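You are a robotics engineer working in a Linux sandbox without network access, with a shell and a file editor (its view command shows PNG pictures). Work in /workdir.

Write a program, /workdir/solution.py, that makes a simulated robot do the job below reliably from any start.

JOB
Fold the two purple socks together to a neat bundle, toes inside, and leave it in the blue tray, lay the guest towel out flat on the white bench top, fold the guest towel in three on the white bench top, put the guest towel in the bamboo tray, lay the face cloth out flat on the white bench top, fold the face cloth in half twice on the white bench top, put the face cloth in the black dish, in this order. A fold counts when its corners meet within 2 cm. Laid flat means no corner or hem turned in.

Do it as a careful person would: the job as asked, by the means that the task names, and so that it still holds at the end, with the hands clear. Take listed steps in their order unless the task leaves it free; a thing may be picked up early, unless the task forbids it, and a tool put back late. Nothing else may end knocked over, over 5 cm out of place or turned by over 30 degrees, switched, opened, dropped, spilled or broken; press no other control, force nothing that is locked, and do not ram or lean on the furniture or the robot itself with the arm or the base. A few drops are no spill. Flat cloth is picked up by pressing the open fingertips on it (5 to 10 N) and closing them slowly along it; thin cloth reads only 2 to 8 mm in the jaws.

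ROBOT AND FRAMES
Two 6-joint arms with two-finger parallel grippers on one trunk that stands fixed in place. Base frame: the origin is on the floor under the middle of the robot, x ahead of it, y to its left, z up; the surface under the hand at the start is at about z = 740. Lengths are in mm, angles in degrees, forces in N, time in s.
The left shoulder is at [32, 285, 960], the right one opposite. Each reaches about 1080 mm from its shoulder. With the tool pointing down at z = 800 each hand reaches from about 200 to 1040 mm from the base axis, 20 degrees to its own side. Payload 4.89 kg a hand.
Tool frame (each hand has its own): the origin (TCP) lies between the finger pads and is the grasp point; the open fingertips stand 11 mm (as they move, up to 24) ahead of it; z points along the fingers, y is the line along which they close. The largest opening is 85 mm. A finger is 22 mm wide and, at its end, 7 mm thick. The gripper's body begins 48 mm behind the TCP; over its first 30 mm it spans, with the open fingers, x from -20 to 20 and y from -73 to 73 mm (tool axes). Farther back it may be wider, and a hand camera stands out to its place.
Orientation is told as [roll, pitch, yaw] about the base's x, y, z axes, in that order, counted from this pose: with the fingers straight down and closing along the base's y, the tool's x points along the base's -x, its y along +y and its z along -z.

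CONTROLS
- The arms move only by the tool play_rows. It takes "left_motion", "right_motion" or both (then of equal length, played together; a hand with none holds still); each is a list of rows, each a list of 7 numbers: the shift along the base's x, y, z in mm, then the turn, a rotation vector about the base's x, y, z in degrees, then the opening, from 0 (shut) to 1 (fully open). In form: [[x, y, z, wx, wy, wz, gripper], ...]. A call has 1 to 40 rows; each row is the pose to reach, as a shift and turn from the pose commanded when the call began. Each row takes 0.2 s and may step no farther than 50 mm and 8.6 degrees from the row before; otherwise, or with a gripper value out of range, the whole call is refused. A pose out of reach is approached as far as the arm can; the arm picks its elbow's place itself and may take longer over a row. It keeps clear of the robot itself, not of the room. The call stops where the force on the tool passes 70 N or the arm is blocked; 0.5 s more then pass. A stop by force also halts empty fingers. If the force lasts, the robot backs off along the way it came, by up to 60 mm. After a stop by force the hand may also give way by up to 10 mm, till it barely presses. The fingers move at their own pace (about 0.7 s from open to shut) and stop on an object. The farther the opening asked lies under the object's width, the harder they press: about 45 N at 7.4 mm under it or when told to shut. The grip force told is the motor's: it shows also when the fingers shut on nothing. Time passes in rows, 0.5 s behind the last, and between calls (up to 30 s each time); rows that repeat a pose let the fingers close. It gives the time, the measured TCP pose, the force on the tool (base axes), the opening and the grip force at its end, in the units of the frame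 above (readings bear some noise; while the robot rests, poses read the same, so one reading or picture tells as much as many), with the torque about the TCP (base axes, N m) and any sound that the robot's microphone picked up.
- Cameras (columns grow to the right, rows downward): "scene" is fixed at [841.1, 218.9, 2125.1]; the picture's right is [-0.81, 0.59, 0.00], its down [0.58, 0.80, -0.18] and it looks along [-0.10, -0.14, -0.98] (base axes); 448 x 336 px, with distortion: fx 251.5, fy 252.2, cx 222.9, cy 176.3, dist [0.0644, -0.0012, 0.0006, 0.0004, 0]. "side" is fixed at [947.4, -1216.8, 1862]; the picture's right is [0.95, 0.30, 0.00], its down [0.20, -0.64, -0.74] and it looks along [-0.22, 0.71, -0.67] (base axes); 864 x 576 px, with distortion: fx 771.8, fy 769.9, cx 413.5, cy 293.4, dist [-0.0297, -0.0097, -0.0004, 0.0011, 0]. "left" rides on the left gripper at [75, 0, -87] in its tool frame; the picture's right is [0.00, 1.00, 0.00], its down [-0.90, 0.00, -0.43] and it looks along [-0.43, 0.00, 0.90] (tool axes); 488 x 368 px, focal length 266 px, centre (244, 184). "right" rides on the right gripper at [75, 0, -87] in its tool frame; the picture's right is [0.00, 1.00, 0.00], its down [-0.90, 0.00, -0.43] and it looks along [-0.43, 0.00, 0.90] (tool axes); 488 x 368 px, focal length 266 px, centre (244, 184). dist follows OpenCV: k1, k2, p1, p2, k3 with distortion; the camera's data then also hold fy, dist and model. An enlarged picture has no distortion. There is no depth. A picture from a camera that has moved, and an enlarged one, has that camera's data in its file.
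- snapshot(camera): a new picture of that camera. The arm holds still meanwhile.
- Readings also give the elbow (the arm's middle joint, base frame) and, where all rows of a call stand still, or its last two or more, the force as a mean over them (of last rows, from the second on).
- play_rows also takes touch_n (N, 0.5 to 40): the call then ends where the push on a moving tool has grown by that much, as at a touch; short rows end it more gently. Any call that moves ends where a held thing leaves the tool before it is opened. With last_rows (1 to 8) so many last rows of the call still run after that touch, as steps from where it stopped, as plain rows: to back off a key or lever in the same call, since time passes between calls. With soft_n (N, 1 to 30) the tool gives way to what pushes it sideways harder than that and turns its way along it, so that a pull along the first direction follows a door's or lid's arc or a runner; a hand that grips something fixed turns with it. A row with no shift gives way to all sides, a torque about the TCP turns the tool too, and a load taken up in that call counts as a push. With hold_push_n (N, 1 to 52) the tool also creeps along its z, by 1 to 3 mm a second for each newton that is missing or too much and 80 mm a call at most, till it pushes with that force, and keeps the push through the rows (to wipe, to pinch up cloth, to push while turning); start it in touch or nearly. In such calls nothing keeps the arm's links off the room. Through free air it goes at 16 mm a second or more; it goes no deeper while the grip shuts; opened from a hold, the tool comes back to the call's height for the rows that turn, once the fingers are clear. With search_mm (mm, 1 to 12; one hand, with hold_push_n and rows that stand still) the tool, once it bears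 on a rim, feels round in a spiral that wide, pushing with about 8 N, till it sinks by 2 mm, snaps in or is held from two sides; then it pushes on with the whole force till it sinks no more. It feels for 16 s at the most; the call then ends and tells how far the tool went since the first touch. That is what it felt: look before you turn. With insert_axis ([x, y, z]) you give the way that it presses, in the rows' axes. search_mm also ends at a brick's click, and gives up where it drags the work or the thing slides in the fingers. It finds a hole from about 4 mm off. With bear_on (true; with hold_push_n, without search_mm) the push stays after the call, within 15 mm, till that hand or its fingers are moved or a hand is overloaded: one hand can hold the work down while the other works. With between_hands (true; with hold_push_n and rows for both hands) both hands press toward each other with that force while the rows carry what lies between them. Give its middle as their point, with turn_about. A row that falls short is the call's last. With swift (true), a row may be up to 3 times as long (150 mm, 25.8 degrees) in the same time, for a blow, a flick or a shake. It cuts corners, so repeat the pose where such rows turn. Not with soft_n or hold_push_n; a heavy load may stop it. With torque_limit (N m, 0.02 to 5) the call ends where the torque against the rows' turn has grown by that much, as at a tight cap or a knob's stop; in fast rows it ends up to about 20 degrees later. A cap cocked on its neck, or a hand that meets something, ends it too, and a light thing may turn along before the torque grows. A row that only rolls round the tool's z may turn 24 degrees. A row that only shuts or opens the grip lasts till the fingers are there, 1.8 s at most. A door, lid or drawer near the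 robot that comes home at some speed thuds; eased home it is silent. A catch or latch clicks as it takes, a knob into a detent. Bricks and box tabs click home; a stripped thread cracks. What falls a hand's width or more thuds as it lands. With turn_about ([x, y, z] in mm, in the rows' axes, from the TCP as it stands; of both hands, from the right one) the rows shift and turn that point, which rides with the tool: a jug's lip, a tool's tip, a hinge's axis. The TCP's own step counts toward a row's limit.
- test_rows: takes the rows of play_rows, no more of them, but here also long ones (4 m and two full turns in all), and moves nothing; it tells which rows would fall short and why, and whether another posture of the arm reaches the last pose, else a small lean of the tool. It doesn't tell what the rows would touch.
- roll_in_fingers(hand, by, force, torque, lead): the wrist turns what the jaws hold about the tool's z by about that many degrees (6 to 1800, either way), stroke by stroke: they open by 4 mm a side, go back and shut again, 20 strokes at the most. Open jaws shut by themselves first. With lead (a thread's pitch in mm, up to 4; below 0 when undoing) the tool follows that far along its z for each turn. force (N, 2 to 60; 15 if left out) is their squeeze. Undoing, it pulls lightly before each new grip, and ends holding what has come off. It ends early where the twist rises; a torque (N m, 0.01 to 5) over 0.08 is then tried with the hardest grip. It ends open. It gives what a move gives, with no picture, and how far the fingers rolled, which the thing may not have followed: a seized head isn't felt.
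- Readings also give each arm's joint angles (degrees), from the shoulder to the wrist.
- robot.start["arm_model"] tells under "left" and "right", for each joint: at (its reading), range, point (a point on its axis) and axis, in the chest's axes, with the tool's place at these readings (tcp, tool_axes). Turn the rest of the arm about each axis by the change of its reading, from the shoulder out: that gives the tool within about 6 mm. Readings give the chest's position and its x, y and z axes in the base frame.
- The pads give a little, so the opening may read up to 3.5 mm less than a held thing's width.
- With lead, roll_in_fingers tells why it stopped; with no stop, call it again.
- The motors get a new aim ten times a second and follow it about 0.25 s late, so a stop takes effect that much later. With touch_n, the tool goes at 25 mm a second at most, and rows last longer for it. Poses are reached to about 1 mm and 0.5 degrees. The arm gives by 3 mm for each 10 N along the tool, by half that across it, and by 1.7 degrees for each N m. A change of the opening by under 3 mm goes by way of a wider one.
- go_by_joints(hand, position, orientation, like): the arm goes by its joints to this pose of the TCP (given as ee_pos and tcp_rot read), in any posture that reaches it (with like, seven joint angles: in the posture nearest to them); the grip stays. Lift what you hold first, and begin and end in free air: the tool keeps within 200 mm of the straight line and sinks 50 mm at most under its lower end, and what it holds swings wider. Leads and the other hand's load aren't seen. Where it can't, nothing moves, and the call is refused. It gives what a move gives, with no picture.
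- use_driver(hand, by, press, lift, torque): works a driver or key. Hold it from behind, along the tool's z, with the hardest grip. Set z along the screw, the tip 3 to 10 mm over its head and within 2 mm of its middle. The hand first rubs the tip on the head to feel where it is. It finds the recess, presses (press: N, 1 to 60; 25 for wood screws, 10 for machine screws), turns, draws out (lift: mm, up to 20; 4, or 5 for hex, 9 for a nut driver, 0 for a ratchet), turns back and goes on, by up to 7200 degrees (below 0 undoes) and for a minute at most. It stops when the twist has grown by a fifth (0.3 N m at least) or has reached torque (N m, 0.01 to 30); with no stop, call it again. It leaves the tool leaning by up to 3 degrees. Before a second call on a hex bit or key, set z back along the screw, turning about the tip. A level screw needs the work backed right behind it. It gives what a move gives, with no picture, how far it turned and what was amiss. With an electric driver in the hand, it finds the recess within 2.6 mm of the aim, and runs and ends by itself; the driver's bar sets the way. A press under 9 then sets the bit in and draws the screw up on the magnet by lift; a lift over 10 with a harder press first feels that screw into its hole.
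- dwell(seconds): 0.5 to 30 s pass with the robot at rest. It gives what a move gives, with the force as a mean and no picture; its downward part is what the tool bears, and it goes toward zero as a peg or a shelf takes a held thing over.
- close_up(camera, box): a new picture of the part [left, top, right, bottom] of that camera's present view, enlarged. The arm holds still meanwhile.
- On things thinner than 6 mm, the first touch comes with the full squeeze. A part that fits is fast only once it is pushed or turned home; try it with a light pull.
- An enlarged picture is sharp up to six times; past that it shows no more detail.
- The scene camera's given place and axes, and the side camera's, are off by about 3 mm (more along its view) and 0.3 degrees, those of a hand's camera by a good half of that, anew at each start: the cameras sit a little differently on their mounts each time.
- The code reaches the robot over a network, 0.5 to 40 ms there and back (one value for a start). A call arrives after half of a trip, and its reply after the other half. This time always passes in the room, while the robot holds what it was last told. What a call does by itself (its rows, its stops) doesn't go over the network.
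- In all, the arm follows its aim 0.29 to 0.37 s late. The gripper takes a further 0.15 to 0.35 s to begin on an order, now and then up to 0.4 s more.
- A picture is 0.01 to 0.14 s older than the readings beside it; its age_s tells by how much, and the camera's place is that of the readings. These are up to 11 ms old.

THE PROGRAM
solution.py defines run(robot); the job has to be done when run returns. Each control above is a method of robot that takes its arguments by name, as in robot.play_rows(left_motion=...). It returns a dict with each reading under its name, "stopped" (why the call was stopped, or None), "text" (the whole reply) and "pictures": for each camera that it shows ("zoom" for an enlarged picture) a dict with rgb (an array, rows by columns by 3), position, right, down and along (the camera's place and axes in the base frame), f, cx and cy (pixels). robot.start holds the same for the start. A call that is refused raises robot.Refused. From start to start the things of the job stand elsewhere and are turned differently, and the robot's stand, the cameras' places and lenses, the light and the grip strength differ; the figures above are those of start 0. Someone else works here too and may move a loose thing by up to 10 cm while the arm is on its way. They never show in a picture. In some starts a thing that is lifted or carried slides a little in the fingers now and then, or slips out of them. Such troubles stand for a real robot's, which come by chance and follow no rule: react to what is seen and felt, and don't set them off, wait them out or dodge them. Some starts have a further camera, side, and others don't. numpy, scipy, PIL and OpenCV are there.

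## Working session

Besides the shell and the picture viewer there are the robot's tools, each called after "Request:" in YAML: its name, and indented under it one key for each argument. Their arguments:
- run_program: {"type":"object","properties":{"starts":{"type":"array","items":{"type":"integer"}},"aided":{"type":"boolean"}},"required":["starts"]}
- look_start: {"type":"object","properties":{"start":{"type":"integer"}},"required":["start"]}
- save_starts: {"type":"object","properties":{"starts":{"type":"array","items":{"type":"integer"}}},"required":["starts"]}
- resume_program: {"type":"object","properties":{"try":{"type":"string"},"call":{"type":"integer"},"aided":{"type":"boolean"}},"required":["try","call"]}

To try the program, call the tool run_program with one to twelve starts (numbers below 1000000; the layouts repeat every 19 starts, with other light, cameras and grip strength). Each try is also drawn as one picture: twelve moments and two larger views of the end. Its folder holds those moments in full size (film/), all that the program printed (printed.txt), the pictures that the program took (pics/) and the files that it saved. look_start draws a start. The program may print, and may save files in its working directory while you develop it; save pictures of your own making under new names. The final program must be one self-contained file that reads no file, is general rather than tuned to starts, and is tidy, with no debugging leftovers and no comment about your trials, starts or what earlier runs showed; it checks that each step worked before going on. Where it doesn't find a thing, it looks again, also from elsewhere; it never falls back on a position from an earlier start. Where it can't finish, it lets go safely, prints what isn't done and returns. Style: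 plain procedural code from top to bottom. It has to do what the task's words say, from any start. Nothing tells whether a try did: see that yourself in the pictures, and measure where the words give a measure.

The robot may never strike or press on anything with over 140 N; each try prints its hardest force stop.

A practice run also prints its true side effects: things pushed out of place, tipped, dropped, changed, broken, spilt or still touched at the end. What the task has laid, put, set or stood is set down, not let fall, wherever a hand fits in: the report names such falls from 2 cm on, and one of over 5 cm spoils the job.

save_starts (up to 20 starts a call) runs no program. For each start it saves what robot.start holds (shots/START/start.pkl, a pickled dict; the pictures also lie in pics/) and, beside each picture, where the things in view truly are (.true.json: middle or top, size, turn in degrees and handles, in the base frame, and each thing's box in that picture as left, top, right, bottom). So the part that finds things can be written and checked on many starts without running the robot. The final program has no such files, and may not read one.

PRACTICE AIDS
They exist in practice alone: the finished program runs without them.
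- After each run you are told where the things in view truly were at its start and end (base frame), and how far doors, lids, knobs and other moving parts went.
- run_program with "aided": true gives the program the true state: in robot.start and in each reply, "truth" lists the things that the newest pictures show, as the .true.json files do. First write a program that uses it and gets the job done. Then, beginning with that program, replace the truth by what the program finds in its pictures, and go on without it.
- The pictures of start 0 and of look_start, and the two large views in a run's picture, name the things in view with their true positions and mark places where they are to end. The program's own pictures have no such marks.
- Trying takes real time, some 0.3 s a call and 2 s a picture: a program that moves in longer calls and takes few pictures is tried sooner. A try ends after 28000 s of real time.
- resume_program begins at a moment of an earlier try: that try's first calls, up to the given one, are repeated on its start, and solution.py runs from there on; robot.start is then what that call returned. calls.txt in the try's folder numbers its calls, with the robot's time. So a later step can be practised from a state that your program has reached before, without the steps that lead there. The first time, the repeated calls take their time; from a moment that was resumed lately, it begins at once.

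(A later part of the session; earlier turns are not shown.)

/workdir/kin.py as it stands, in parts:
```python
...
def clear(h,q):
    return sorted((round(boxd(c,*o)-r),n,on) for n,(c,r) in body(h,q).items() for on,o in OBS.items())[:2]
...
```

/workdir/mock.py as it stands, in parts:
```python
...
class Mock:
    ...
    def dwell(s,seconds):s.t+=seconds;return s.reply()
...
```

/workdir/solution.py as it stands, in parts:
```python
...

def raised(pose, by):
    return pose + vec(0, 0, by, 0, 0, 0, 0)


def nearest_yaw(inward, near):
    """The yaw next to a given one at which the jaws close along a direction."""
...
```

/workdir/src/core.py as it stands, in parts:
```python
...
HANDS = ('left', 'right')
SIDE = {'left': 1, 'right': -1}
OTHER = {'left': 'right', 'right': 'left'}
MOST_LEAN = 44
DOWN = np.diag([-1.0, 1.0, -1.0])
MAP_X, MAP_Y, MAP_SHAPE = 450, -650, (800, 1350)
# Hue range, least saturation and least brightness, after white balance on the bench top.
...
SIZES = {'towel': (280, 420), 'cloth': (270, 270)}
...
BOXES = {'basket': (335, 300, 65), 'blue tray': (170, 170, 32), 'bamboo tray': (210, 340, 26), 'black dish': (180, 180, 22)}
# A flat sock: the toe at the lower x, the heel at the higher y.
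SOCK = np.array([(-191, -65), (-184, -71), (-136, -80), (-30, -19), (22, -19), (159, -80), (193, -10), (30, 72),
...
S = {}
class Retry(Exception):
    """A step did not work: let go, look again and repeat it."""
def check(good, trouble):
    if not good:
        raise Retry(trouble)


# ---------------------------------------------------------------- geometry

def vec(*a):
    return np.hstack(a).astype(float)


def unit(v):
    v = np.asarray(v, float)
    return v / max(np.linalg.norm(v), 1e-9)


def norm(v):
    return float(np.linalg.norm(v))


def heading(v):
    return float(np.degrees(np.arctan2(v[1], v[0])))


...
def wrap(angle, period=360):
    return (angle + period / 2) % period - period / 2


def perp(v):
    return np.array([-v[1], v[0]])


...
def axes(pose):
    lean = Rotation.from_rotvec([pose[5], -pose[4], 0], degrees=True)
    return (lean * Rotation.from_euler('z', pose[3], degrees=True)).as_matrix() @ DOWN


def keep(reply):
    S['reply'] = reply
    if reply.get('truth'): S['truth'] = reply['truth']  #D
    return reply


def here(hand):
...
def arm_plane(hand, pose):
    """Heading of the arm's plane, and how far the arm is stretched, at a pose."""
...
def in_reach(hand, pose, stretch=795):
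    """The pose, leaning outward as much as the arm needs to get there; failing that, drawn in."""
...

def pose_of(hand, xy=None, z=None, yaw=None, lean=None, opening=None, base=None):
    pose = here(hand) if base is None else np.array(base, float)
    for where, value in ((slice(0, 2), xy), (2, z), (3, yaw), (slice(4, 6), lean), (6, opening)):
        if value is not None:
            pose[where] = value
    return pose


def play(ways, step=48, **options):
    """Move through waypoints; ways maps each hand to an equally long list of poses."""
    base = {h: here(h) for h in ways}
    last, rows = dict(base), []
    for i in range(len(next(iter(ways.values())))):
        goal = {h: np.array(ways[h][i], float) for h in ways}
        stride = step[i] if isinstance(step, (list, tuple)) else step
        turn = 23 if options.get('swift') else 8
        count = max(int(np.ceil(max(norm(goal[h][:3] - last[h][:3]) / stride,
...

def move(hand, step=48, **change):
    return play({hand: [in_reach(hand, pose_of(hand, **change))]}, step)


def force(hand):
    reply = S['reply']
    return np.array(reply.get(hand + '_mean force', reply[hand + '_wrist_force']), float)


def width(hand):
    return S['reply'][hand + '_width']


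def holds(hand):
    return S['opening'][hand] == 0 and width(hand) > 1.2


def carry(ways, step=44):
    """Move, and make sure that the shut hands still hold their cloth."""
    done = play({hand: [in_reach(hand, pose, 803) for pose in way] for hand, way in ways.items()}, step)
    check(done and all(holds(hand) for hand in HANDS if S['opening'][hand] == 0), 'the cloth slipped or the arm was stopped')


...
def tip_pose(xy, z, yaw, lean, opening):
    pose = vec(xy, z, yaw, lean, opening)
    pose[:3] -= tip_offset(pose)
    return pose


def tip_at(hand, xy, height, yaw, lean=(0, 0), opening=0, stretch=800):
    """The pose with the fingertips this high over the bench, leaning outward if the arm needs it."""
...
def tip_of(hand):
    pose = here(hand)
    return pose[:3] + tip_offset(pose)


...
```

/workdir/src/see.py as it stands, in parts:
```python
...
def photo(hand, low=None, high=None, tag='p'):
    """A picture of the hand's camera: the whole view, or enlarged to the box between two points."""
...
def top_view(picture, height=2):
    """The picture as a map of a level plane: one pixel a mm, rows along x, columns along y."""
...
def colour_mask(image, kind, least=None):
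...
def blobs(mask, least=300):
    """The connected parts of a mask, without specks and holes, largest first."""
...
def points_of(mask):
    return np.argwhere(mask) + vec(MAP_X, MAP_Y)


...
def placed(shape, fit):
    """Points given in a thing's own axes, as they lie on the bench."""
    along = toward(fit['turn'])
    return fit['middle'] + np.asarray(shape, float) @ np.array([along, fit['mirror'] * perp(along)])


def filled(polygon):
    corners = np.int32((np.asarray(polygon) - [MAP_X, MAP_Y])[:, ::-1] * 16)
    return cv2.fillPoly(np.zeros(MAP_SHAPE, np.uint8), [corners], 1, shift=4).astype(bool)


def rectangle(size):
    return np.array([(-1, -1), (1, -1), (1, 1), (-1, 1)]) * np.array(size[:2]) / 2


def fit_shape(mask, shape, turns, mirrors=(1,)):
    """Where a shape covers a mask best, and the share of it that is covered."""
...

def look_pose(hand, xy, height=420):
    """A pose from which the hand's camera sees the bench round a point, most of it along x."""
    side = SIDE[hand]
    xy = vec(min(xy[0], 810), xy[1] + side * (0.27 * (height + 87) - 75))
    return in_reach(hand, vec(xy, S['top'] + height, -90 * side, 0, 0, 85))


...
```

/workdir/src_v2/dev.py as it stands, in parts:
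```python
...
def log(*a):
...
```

View /workdir/v/a.png

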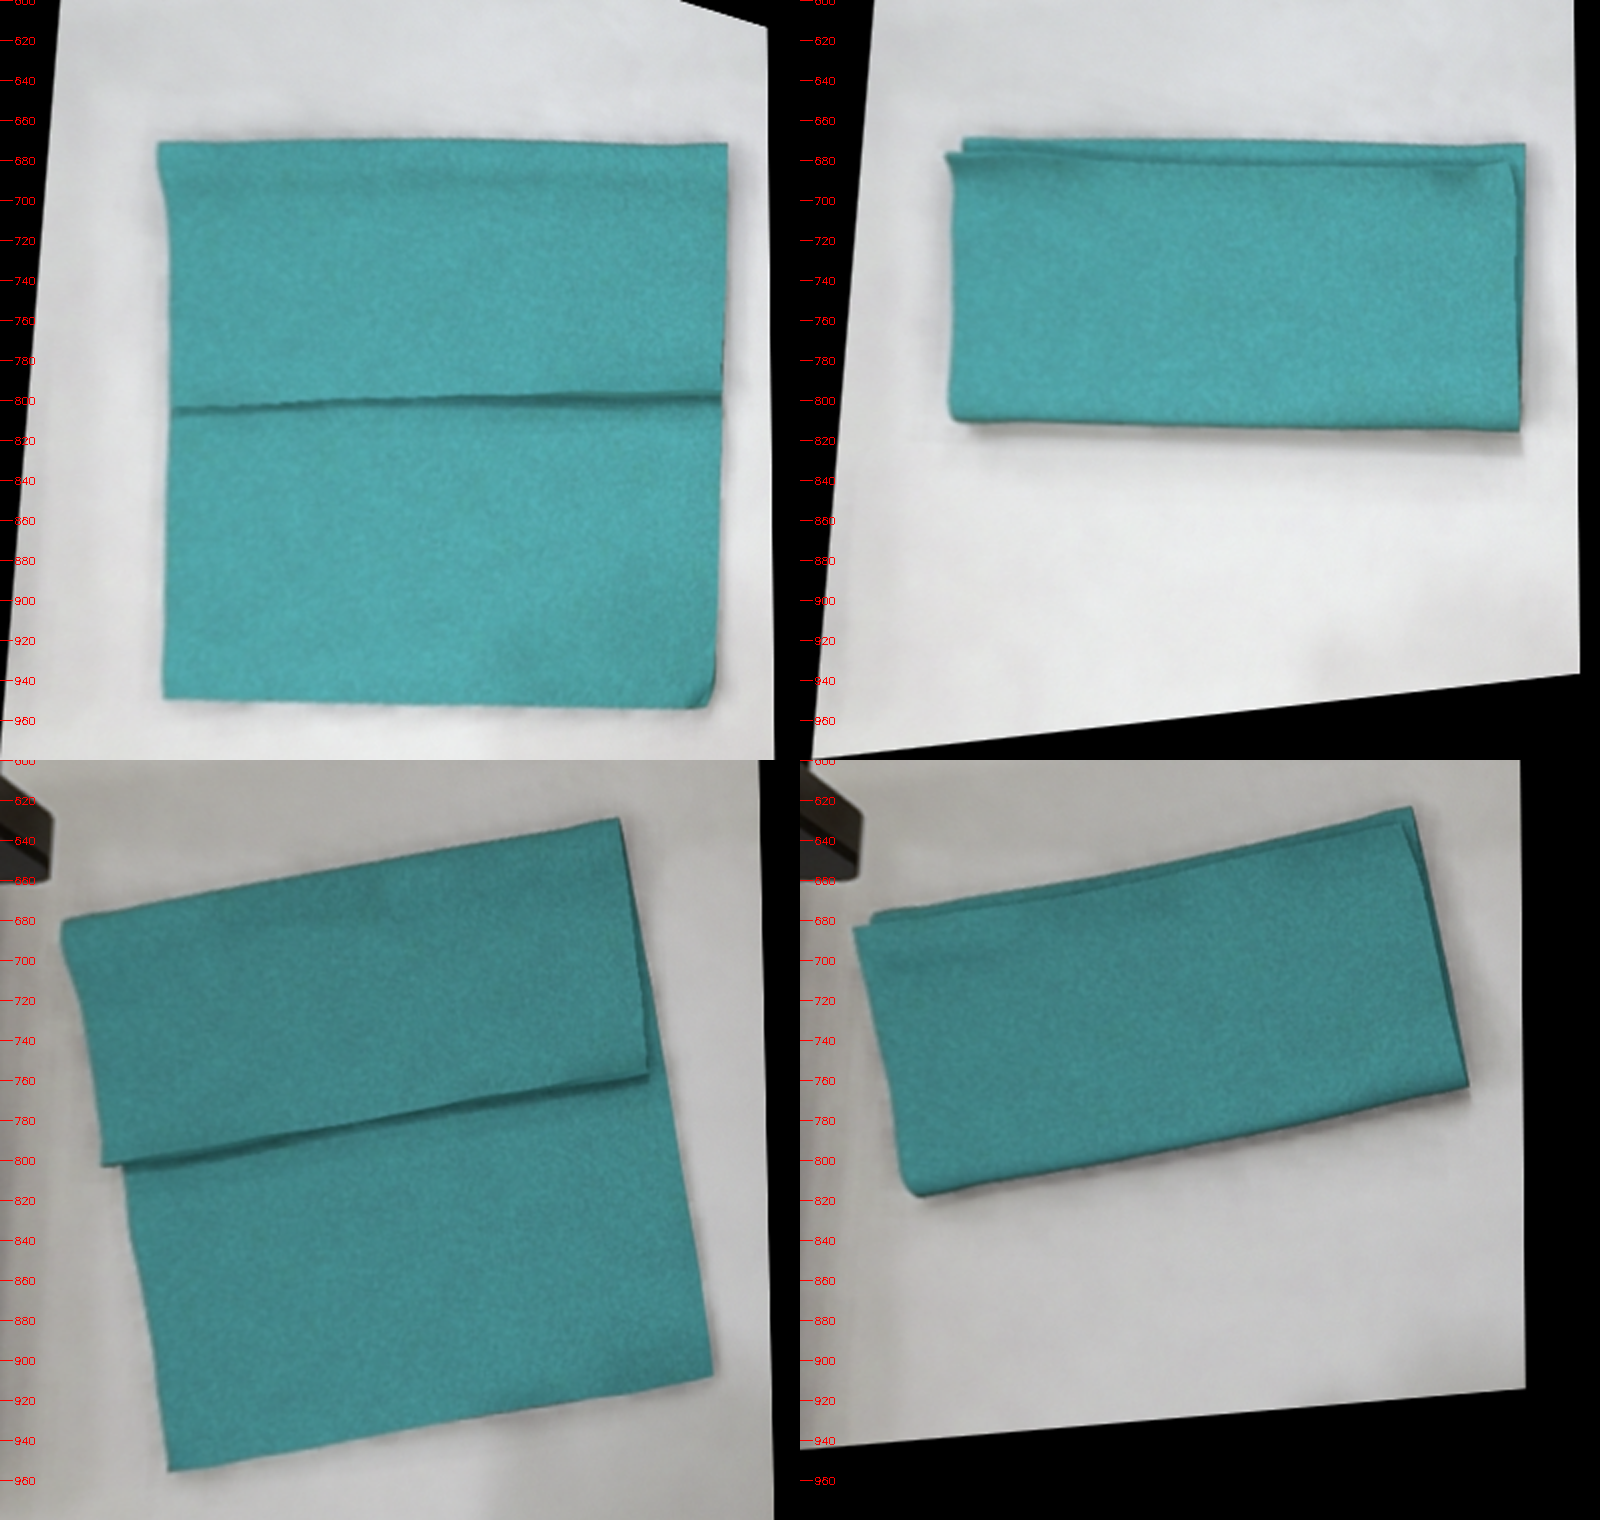

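```bash
cd /workdir; cp -r src src_v3; python - <<'E'
import re
def sub(f,a,b,n=1):
    s=open(f).read(); assert s.count(a)>=1,(f,a); open(f,'w').write(s.replace(a,b) if n==0 else s.replace(a,b,n))
c='src/core.py'
sub(c,"MOST_LEAN = 44\n","MOST_LEAN = 44\nTIME_LIMIT = 2400\n")
sub(c,"""        raise Retry(trouble)

""","""        raise Retry(trouble)


def time_left():
    return S['reply']['time_s'] < TIME_LIMIT

""")
sub(c,'''def move(hand, step=48, **change):
    return play({hand: [in_reach(hand, pose_of(hand, **change))]}, step)


''','')
s=open(c).read(); a=s.index('def pose_of'); b=s.index('def play(')
open(c,'w').write(s[:a]+'''def raised(pose, by):
    return pose + vec(0, 0, by, 0, 0, 0, 0)


'''+s[b:])

f='src/see.py'
s=open(f).read()
a=s.index('def look_pose(')
s=s[:a]+'''def rim_of(name, margin=0):
    return placed(rectangle(vec(BOXES[name][:2]) + 2 * margin), S[name])


def free_bench():
    """The part of the bench top between the basket and the trays."""
    low, high = S['gap']
    return filled([(S['front'], low), (1200, low), (1200, high), (S['front'], high)])


def on_free_bench(xy, margin=0):
    """Whether a point is on the bench top, with room for the fingers between it and every rim."""
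    gaps = (-cv2.pointPolygonTest(np.float32(rim_of(name)), tuple(map(float, xy)), True) for name in BOXES)
    return xy[0] > S['front'] + margin and min(gaps) > 14 + margin


def can_pinch(hand, xy, margin=8):
    return on_free_bench(xy, margin) and norm(xy - S['shoulder'][hand][:2]) < 1005


def hand_for(xy):
    return 'left' if xy[1] > S['middle'][1] else 'right'


# ---------------------------------------------------------------- looking

def rest_pose(hand):
    return vec(660, 330, S['top'] + 240, 0, 0, 10, 85) if hand == 'left' else vec(660, -390, S['top'] + 240, 0, 0, 0, 85)


def look_pose(hand, xy, height=420):
    """A pose from which the hand's camera sees the bench round a point, most of it along x."""
    side = SIDE[hand]
    xy = vec(min(xy[0], 810), xy[1] + side * (0.27 * (height + 87) - 70))
    return in_reach(hand, vec(xy, S['top'] + height, -90 * side, 0, 0, 85))


def survey_pose(hand, x=745, y=330):
    """A pose from which the left hand's camera sees the trays, the right one's the basket."""
    pose = vec(x, y, S['top'] + 420, 0, 0, 15, 85) if hand == 'left' else vec(x - 45, -y, S['top'] + 420, 0, 0, 0, 85)
    return in_reach(hand, pose)


def go_alone(hand, pose):
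    check(play({hand: [pose], OTHER[hand]: [rest_pose(OTHER[hand])]}), 'the arm was stopped')


def see(hand, xy, radius, height=2, tag='see'):
    picture = photo(hand, vec(xy - radius, S['top']), vec(xy + radius, S['top'] + 20), tag)
    return top_view(picture, height)


def mask_of(view, kind):
    """What shows of a thing on the free bench, or None."""
    parts = [part for part in blobs(colour_mask(view, kind), 1500) if np.sum(part & free_bench()) > 1000]
    return np.any(parts, 0) if parts else None


def look(kind, hand='left', height=420, at=None, tag='look'):
    """Look down on the free bench; the mask of the thing there, or None."""
    go_alone(hand, look_pose(hand, vec(810, S['middle'][1]) if at is None else at, height))
    S['view'] = top_view(photo(hand, tag='wide'))
    mask = mask_of(S['view'], kind)
    if mask is None:
        return None
    points = points_of(mask)
    return mask_of(see(hand, (points.min(0) + points.max(0)) / 2, np.ptp(points, axis=0) / 2 + 25, tag=tag), kind)


def look_over(kind, xy, radius, level, tag='over'):
    """Look from straight above a point at a thing that stands about this high; its mask."""
    pose = vec(xy, S['top'] + np.clip(2.5 * max(radius), 260, 400), -90, 0, 18 if xy[1] < 400 else 26, 85)
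    for _ in range(3):
        pose[:2] += xy - (pose[:3] + axes(pose) @ [75, 0, -87])[:2]
        pose[0] = min(pose[0], 850)
        pose = in_reach('left', pose)
    go_alone('left', pose)
    view = see('left', xy, radius, level, tag)
    parts = blobs(colour_mask(view, kind), 1500)
    check(parts, 'cannot find the ' + kind)
    return parts[0]


def search(kind):
    """Look for a thing in the basket, on the trays and on the free bench; the hand that saw it, its mask and the view."""
    places = [('right', look_pose('right', S['basket']['middle'], 380)), ('left', survey_pose('left')),
              ('left', look_pose('left', vec(810, S['middle'][1])))]
    for hand, pose in places[::-1] if kind == 'sock' else places:
        go_alone(hand, pose)
        view = top_view(photo(hand, tag='search'), 25)
        parts = blobs(colour_mask(view, kind) & filled(BENCH), 4000)
        if parts:
            return hand, parts[0], view
    raise Retry('cannot find the ' + kind)


def survey(hands=HANDS):
    """Find the basket, the trays and the free part of the bench between them."""
    for x, y in ((745, 330), (790, 260), (700, 390)):
        play({hand: [survey_pose(hand, x, y) if hand in hands else rest_pose(hand)] for hand in HANDS})
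        missing = []
        for hand in hands:
            picture = photo(hand, tag='survey')
            for name, size in BOXES.items():
                if (name == 'basket') != (hand == 'right'):
                    continue
                view = top_view(picture, size[2])
                mask = np.any([colour_mask(view, kind) for kind in (name, *CONTENTS[name])], 0) & filled(BENCH)
                fit = fit_shape(np.any(blobs(mask) + [mask], 0), rectangle(size), np.arange(-24, 25, 4))
                log(name, fit)  #D
                if fit['share'] > 0.7:
                    S[name] = fit
                else:
                    missing.append(name)
            if hand == 'right' and 'front' not in S:
                bright = np.percentile(top_view(picture, 0)[60:220, 440:700].min(2), 70, axis=1)
                S['front'] = MAP_X + 60 + float(np.argmax(gaussian_filter1d(bright, 2, order=1)))
        if not missing:
            break
    check(all(name in S for name in BOXES), 'cannot find the ' + ' or the '.join(missing))
    S['gap'] = rim_of('basket')[:, 1].max(), min(rim_of(name)[:, 1].min() for name in TRAYS.values())
    S['middle'] = vec(S['front'] + 177, np.mean(S['gap']))
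    log('front', S['front'], 'gap', S['gap'])  #D


'''
open(f,'w').write(s)
sub(c,"# A flat sock:","""TRAYS = {'sock': 'blue tray', 'towel': 'bamboo tray', 'cloth': 'black dish'}
CONTENTS = {'basket': ('towel', 'cloth'), 'blue tray': (), 'bamboo tray': (), 'black dish': ()}
BENCH = ((590, -620), (1200, -620), (1200, 640), (590, 640))
# A flat sock:""")
E
cat > src/grip.py <<'E'
# ---------------------------------------------------------------- gripping cloth

def nearest_yaw(inward, near):
    """The yaw next to a given one at which the jaws close along a direction."""
    return near + wrap(heading(inward) + 90 - near, 180)


def edge_grip(edge, inward, near, layers=1, opening=36):
    """A pinch at an edge or corner: the inner finger holds the cloth down, the outer one dips and scoops it up."""
    return {'at': edge + inward * (opening / 2 - 2), 'inward': inward, 'yaw': nearest_yaw(inward, near), 'opening': opening,
            'bite': opening - 4, 'height': 3 * layers, 'tilt': 180 / opening * layers ** 0.5, 'lean': np.zeros(2)}


def top_grip(xy, inward, near, opening):
    """A pinch from above, into a heap or bundle. Next to the wall the hand leans, so that the arm stays off it."""
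    lean = vec(0, 24 * (xy[1] > 400))
    inward = vec(1, 0) if lean.any() else inward
    return {'at': xy, 'inward': inward, 'yaw': nearest_yaw(inward, -90 if lean.any() else near), 'opening': opening,
            'height': 60, 'tilt': 0, 'lean': lean}


def grip_pose(hand, grip, height):
    """The pose for a pinch; where the arm has to lean, it keeps both fingertips level if it can."""
    outward = unit(grip['at'] - S['shoulder'][hand][:2])
    across = perp(grip['inward'])
    way = across * np.sign(across @ outward) if abs(across @ outward) > 0.4 else outward
    for angle in range(50):
        lean = way * angle + grip['inward'] * grip['tilt'] + grip['lean']
        pose = tip_pose(grip['at'], S['top'] + height, grip['yaw'], lean, grip['opening'])
        if arm_plane(hand, raised(pose, -5))[1] < 808:
            break
    return pose


def touch(hand, depth, push=3):
    """Lower the hand till it bears on something."""
    return not play({hand: [raised(here(hand), -depth)]}, step=6, touch_n=push)


def pinch(grips, press=2.3, push=3):
    """Press the open fingertips on the cloth and close them slowly along it."""
    poses = {hand: grip_pose(hand, grip, grip['height'] + 7) for hand, grip in grips.items()}
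    ways = {hand: [rest_pose(hand)] * 2 for hand in HANDS if S['opening'][hand] > 0}
    ways.update({hand: [in_reach(hand, raised(pose, 90), 803), pose] for hand, pose in poses.items()})
    check(play(ways), 'the arm was stopped')
    ways = {}
    for hand, grip in grips.items():
        check(touch(hand, grip['height'] + 15, push), 'the fingers felt nothing')
        now, tip = here(hand), tip_of(hand)
        grip['felt'] = tip[2] + 0.3 * force(hand)[2] - S['top']
        log('touch', hand, tip, force(hand)[2], 'felt', grip['felt'], 'lean', now[4:6])  #D
        z = tip[2] - press + 0.3 * (force(hand)[2] - 2)
        ways[hand] = []
        for k, part in enumerate((0, 0.25, 0.5, 0.75, 1, 1, 1)):
            shift = grip['opening'] * min(part, 0.88) / 2 if grip['tilt'] else 0
            ways[hand].append(tip_pose(tip[:2] + grip['inward'] * shift, z + 0.01 * k + shift * abs(axes(now)[2, 1]),
                                       now[3], now[4:6], grip['opening'] * (1 - part)))
    play(ways)
    if any(S['reply'][hand + '_grasp_force'] < 18 for hand in grips):
        keep(S['robot'].dwell(seconds=0.6))
    for h in grips: log('PINCH', h, 'f', force(h)[2], 'w', width(h), S['reply'][h + '_grasp_force'])  #D
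    if not all(holds(hand) for hand in grips):
        let_go({hand: -grip['inward'] * 30 * bool(grip['tilt']) for hand, grip in grips.items()}, 36)
        raise Retry('the fingers shut on nothing')


def let_go(outward, opening=28, rise=1):
    """Open the hands and draw them off over the ends that they held, which lays those out."""
    ways = {}
    for hand, way in outward.items():
        now, tip = here(hand), tip_of(hand)
        opened = tip_pose(tip[:2], tip[2] + max(0, 0.3 * force(hand)[2]) + 1, now[3], now[4:6], opening)
        away = in_reach(hand, opened + vec(way, rise, 0, 0, 0, 0), 808)
        ways[hand] = [opened, raised(opened, 0.1), raised(opened, 0.2), away, in_reach(hand, raised(away, 70), 803)]
    play(ways, step=[48, 48, 48, 16, 40])


def put_down():
    """Lower whatever the hands still hold onto the free bench, let go, and lift them clear."""
    for hand in sorted(HANDS, key=holds):
        if holds(hand):
            tip, yaw = tip_of(hand), here(hand)[3]
            xy = np.clip(tip[:2], [S['front'] + 130, S['gap'][0] + 130], [860, S['gap'][1] - 130])
            height = max(tip[2] - S['top'], 100)
            play({hand: [tip_at(hand, tip[:2], height, yaw, here(hand)[4:6]), tip_at(hand, xy, height, yaw), tip_at(hand, xy, 40, yaw)]}, 40)
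            let_go({hand: np.zeros(2)}, 60)
        pose = here(hand)
        pose[2], pose[6] = max(pose[2], S['top'] + 180), 85
        play({hand: [in_reach(hand, pose), rest_pose(hand)]})


def take_heap(kind):
    """Pinch a crumpled thing wherever it lies: near its edge, clear of the rims and of the other cloth."""
    hand, mask, view = search(kind)
    others = np.any([colour_mask(view, other, 0.45) for other in SIZES if other != kind], 0)
    rims = np.any([filled(rim_of(name)) ^ filled(rim_of(name, -3)) for name in BOXES], 0)
    depth, free, wall = (cv2.distanceTransform(part.astype(np.uint8), cv2.DIST_L2, 5) for part in (mask, ~others, ~rims))
    score = np.minimum(depth, 22) - 0.3 * np.maximum(0, depth - 26) - 0.5 * np.maximum(0, 55 - free) - 0.5 * np.maximum(0, 75 - wall)
    score -= 12 * cv2.GaussianBlur(mask.astype(np.float32), (0, 0), 40)
    points = points_of(mask)
    score = score[mask] - 15 * sum(np.linalg.norm(points - tried, axis=1) < 25 for tried in S['tried'])
    xy = points[np.argmax(score)]
    S['tried'].append(xy)
    hand = hand_for(xy)
    grip = top_grip(xy, perp(unit(points.mean(0) - xy + 0.01)), -20 * SIDE[hand], 36)
    go_alone(hand, grip_pose(hand, grip, 150))
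    pinch({hand: grip}, 1.5, 2)
    return hand


def fold(grips, targets, under, pull=0, release=28, back=22):
    """Pinch edges and lay them over; targets maps each hand to where its edge ends and the way it then points."""
    pinch(grips)
    ways = {}
    for hand, grip in grips.items():
        edge, outward = targets[hand]
        start, end = tip_of(hand)[:2], edge - outward * grip['bite']
        turn = wrap(heading(outward) - heading(grip['inward']))
        ways[hand] = [tip_at(hand, start, grip['felt'] + 6, grip['yaw'])]
        if pull:
            start = start - grip['inward'] * pull
            ways[hand].append(tip_at(hand, start, grip['felt'] + 12, grip['yaw']))
        rise = 0.4 * norm(end - start) + grip['height']
        arc = (0.08, 0.35 * rise + 10), (0.3, 0.85 * rise + 8), (0.5, rise + 8), (0.75, 0.8 * rise + 10), (0.93, 0.3 * rise + under + 8), (1, under + 5)
        ways[hand] += [tip_at(hand, start + (end - start) * part, height, grip['yaw'] + turn * part, -outward * back * part) for part, height in arc]
    carry(ways, 26)
    log('laid', [tip_of(h) for h in grips], [force(h) for h in grips])  #D
    let_go({hand: targets[hand][1] * 38 for hand in grips}, release)


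def share_in(mask, name, margin=0):
    """The share of a mask that lies within a tray's rim."""
    return float(np.mean(filled(rim_of(name, margin))[mask]))


E
```

```text
(no output)
```

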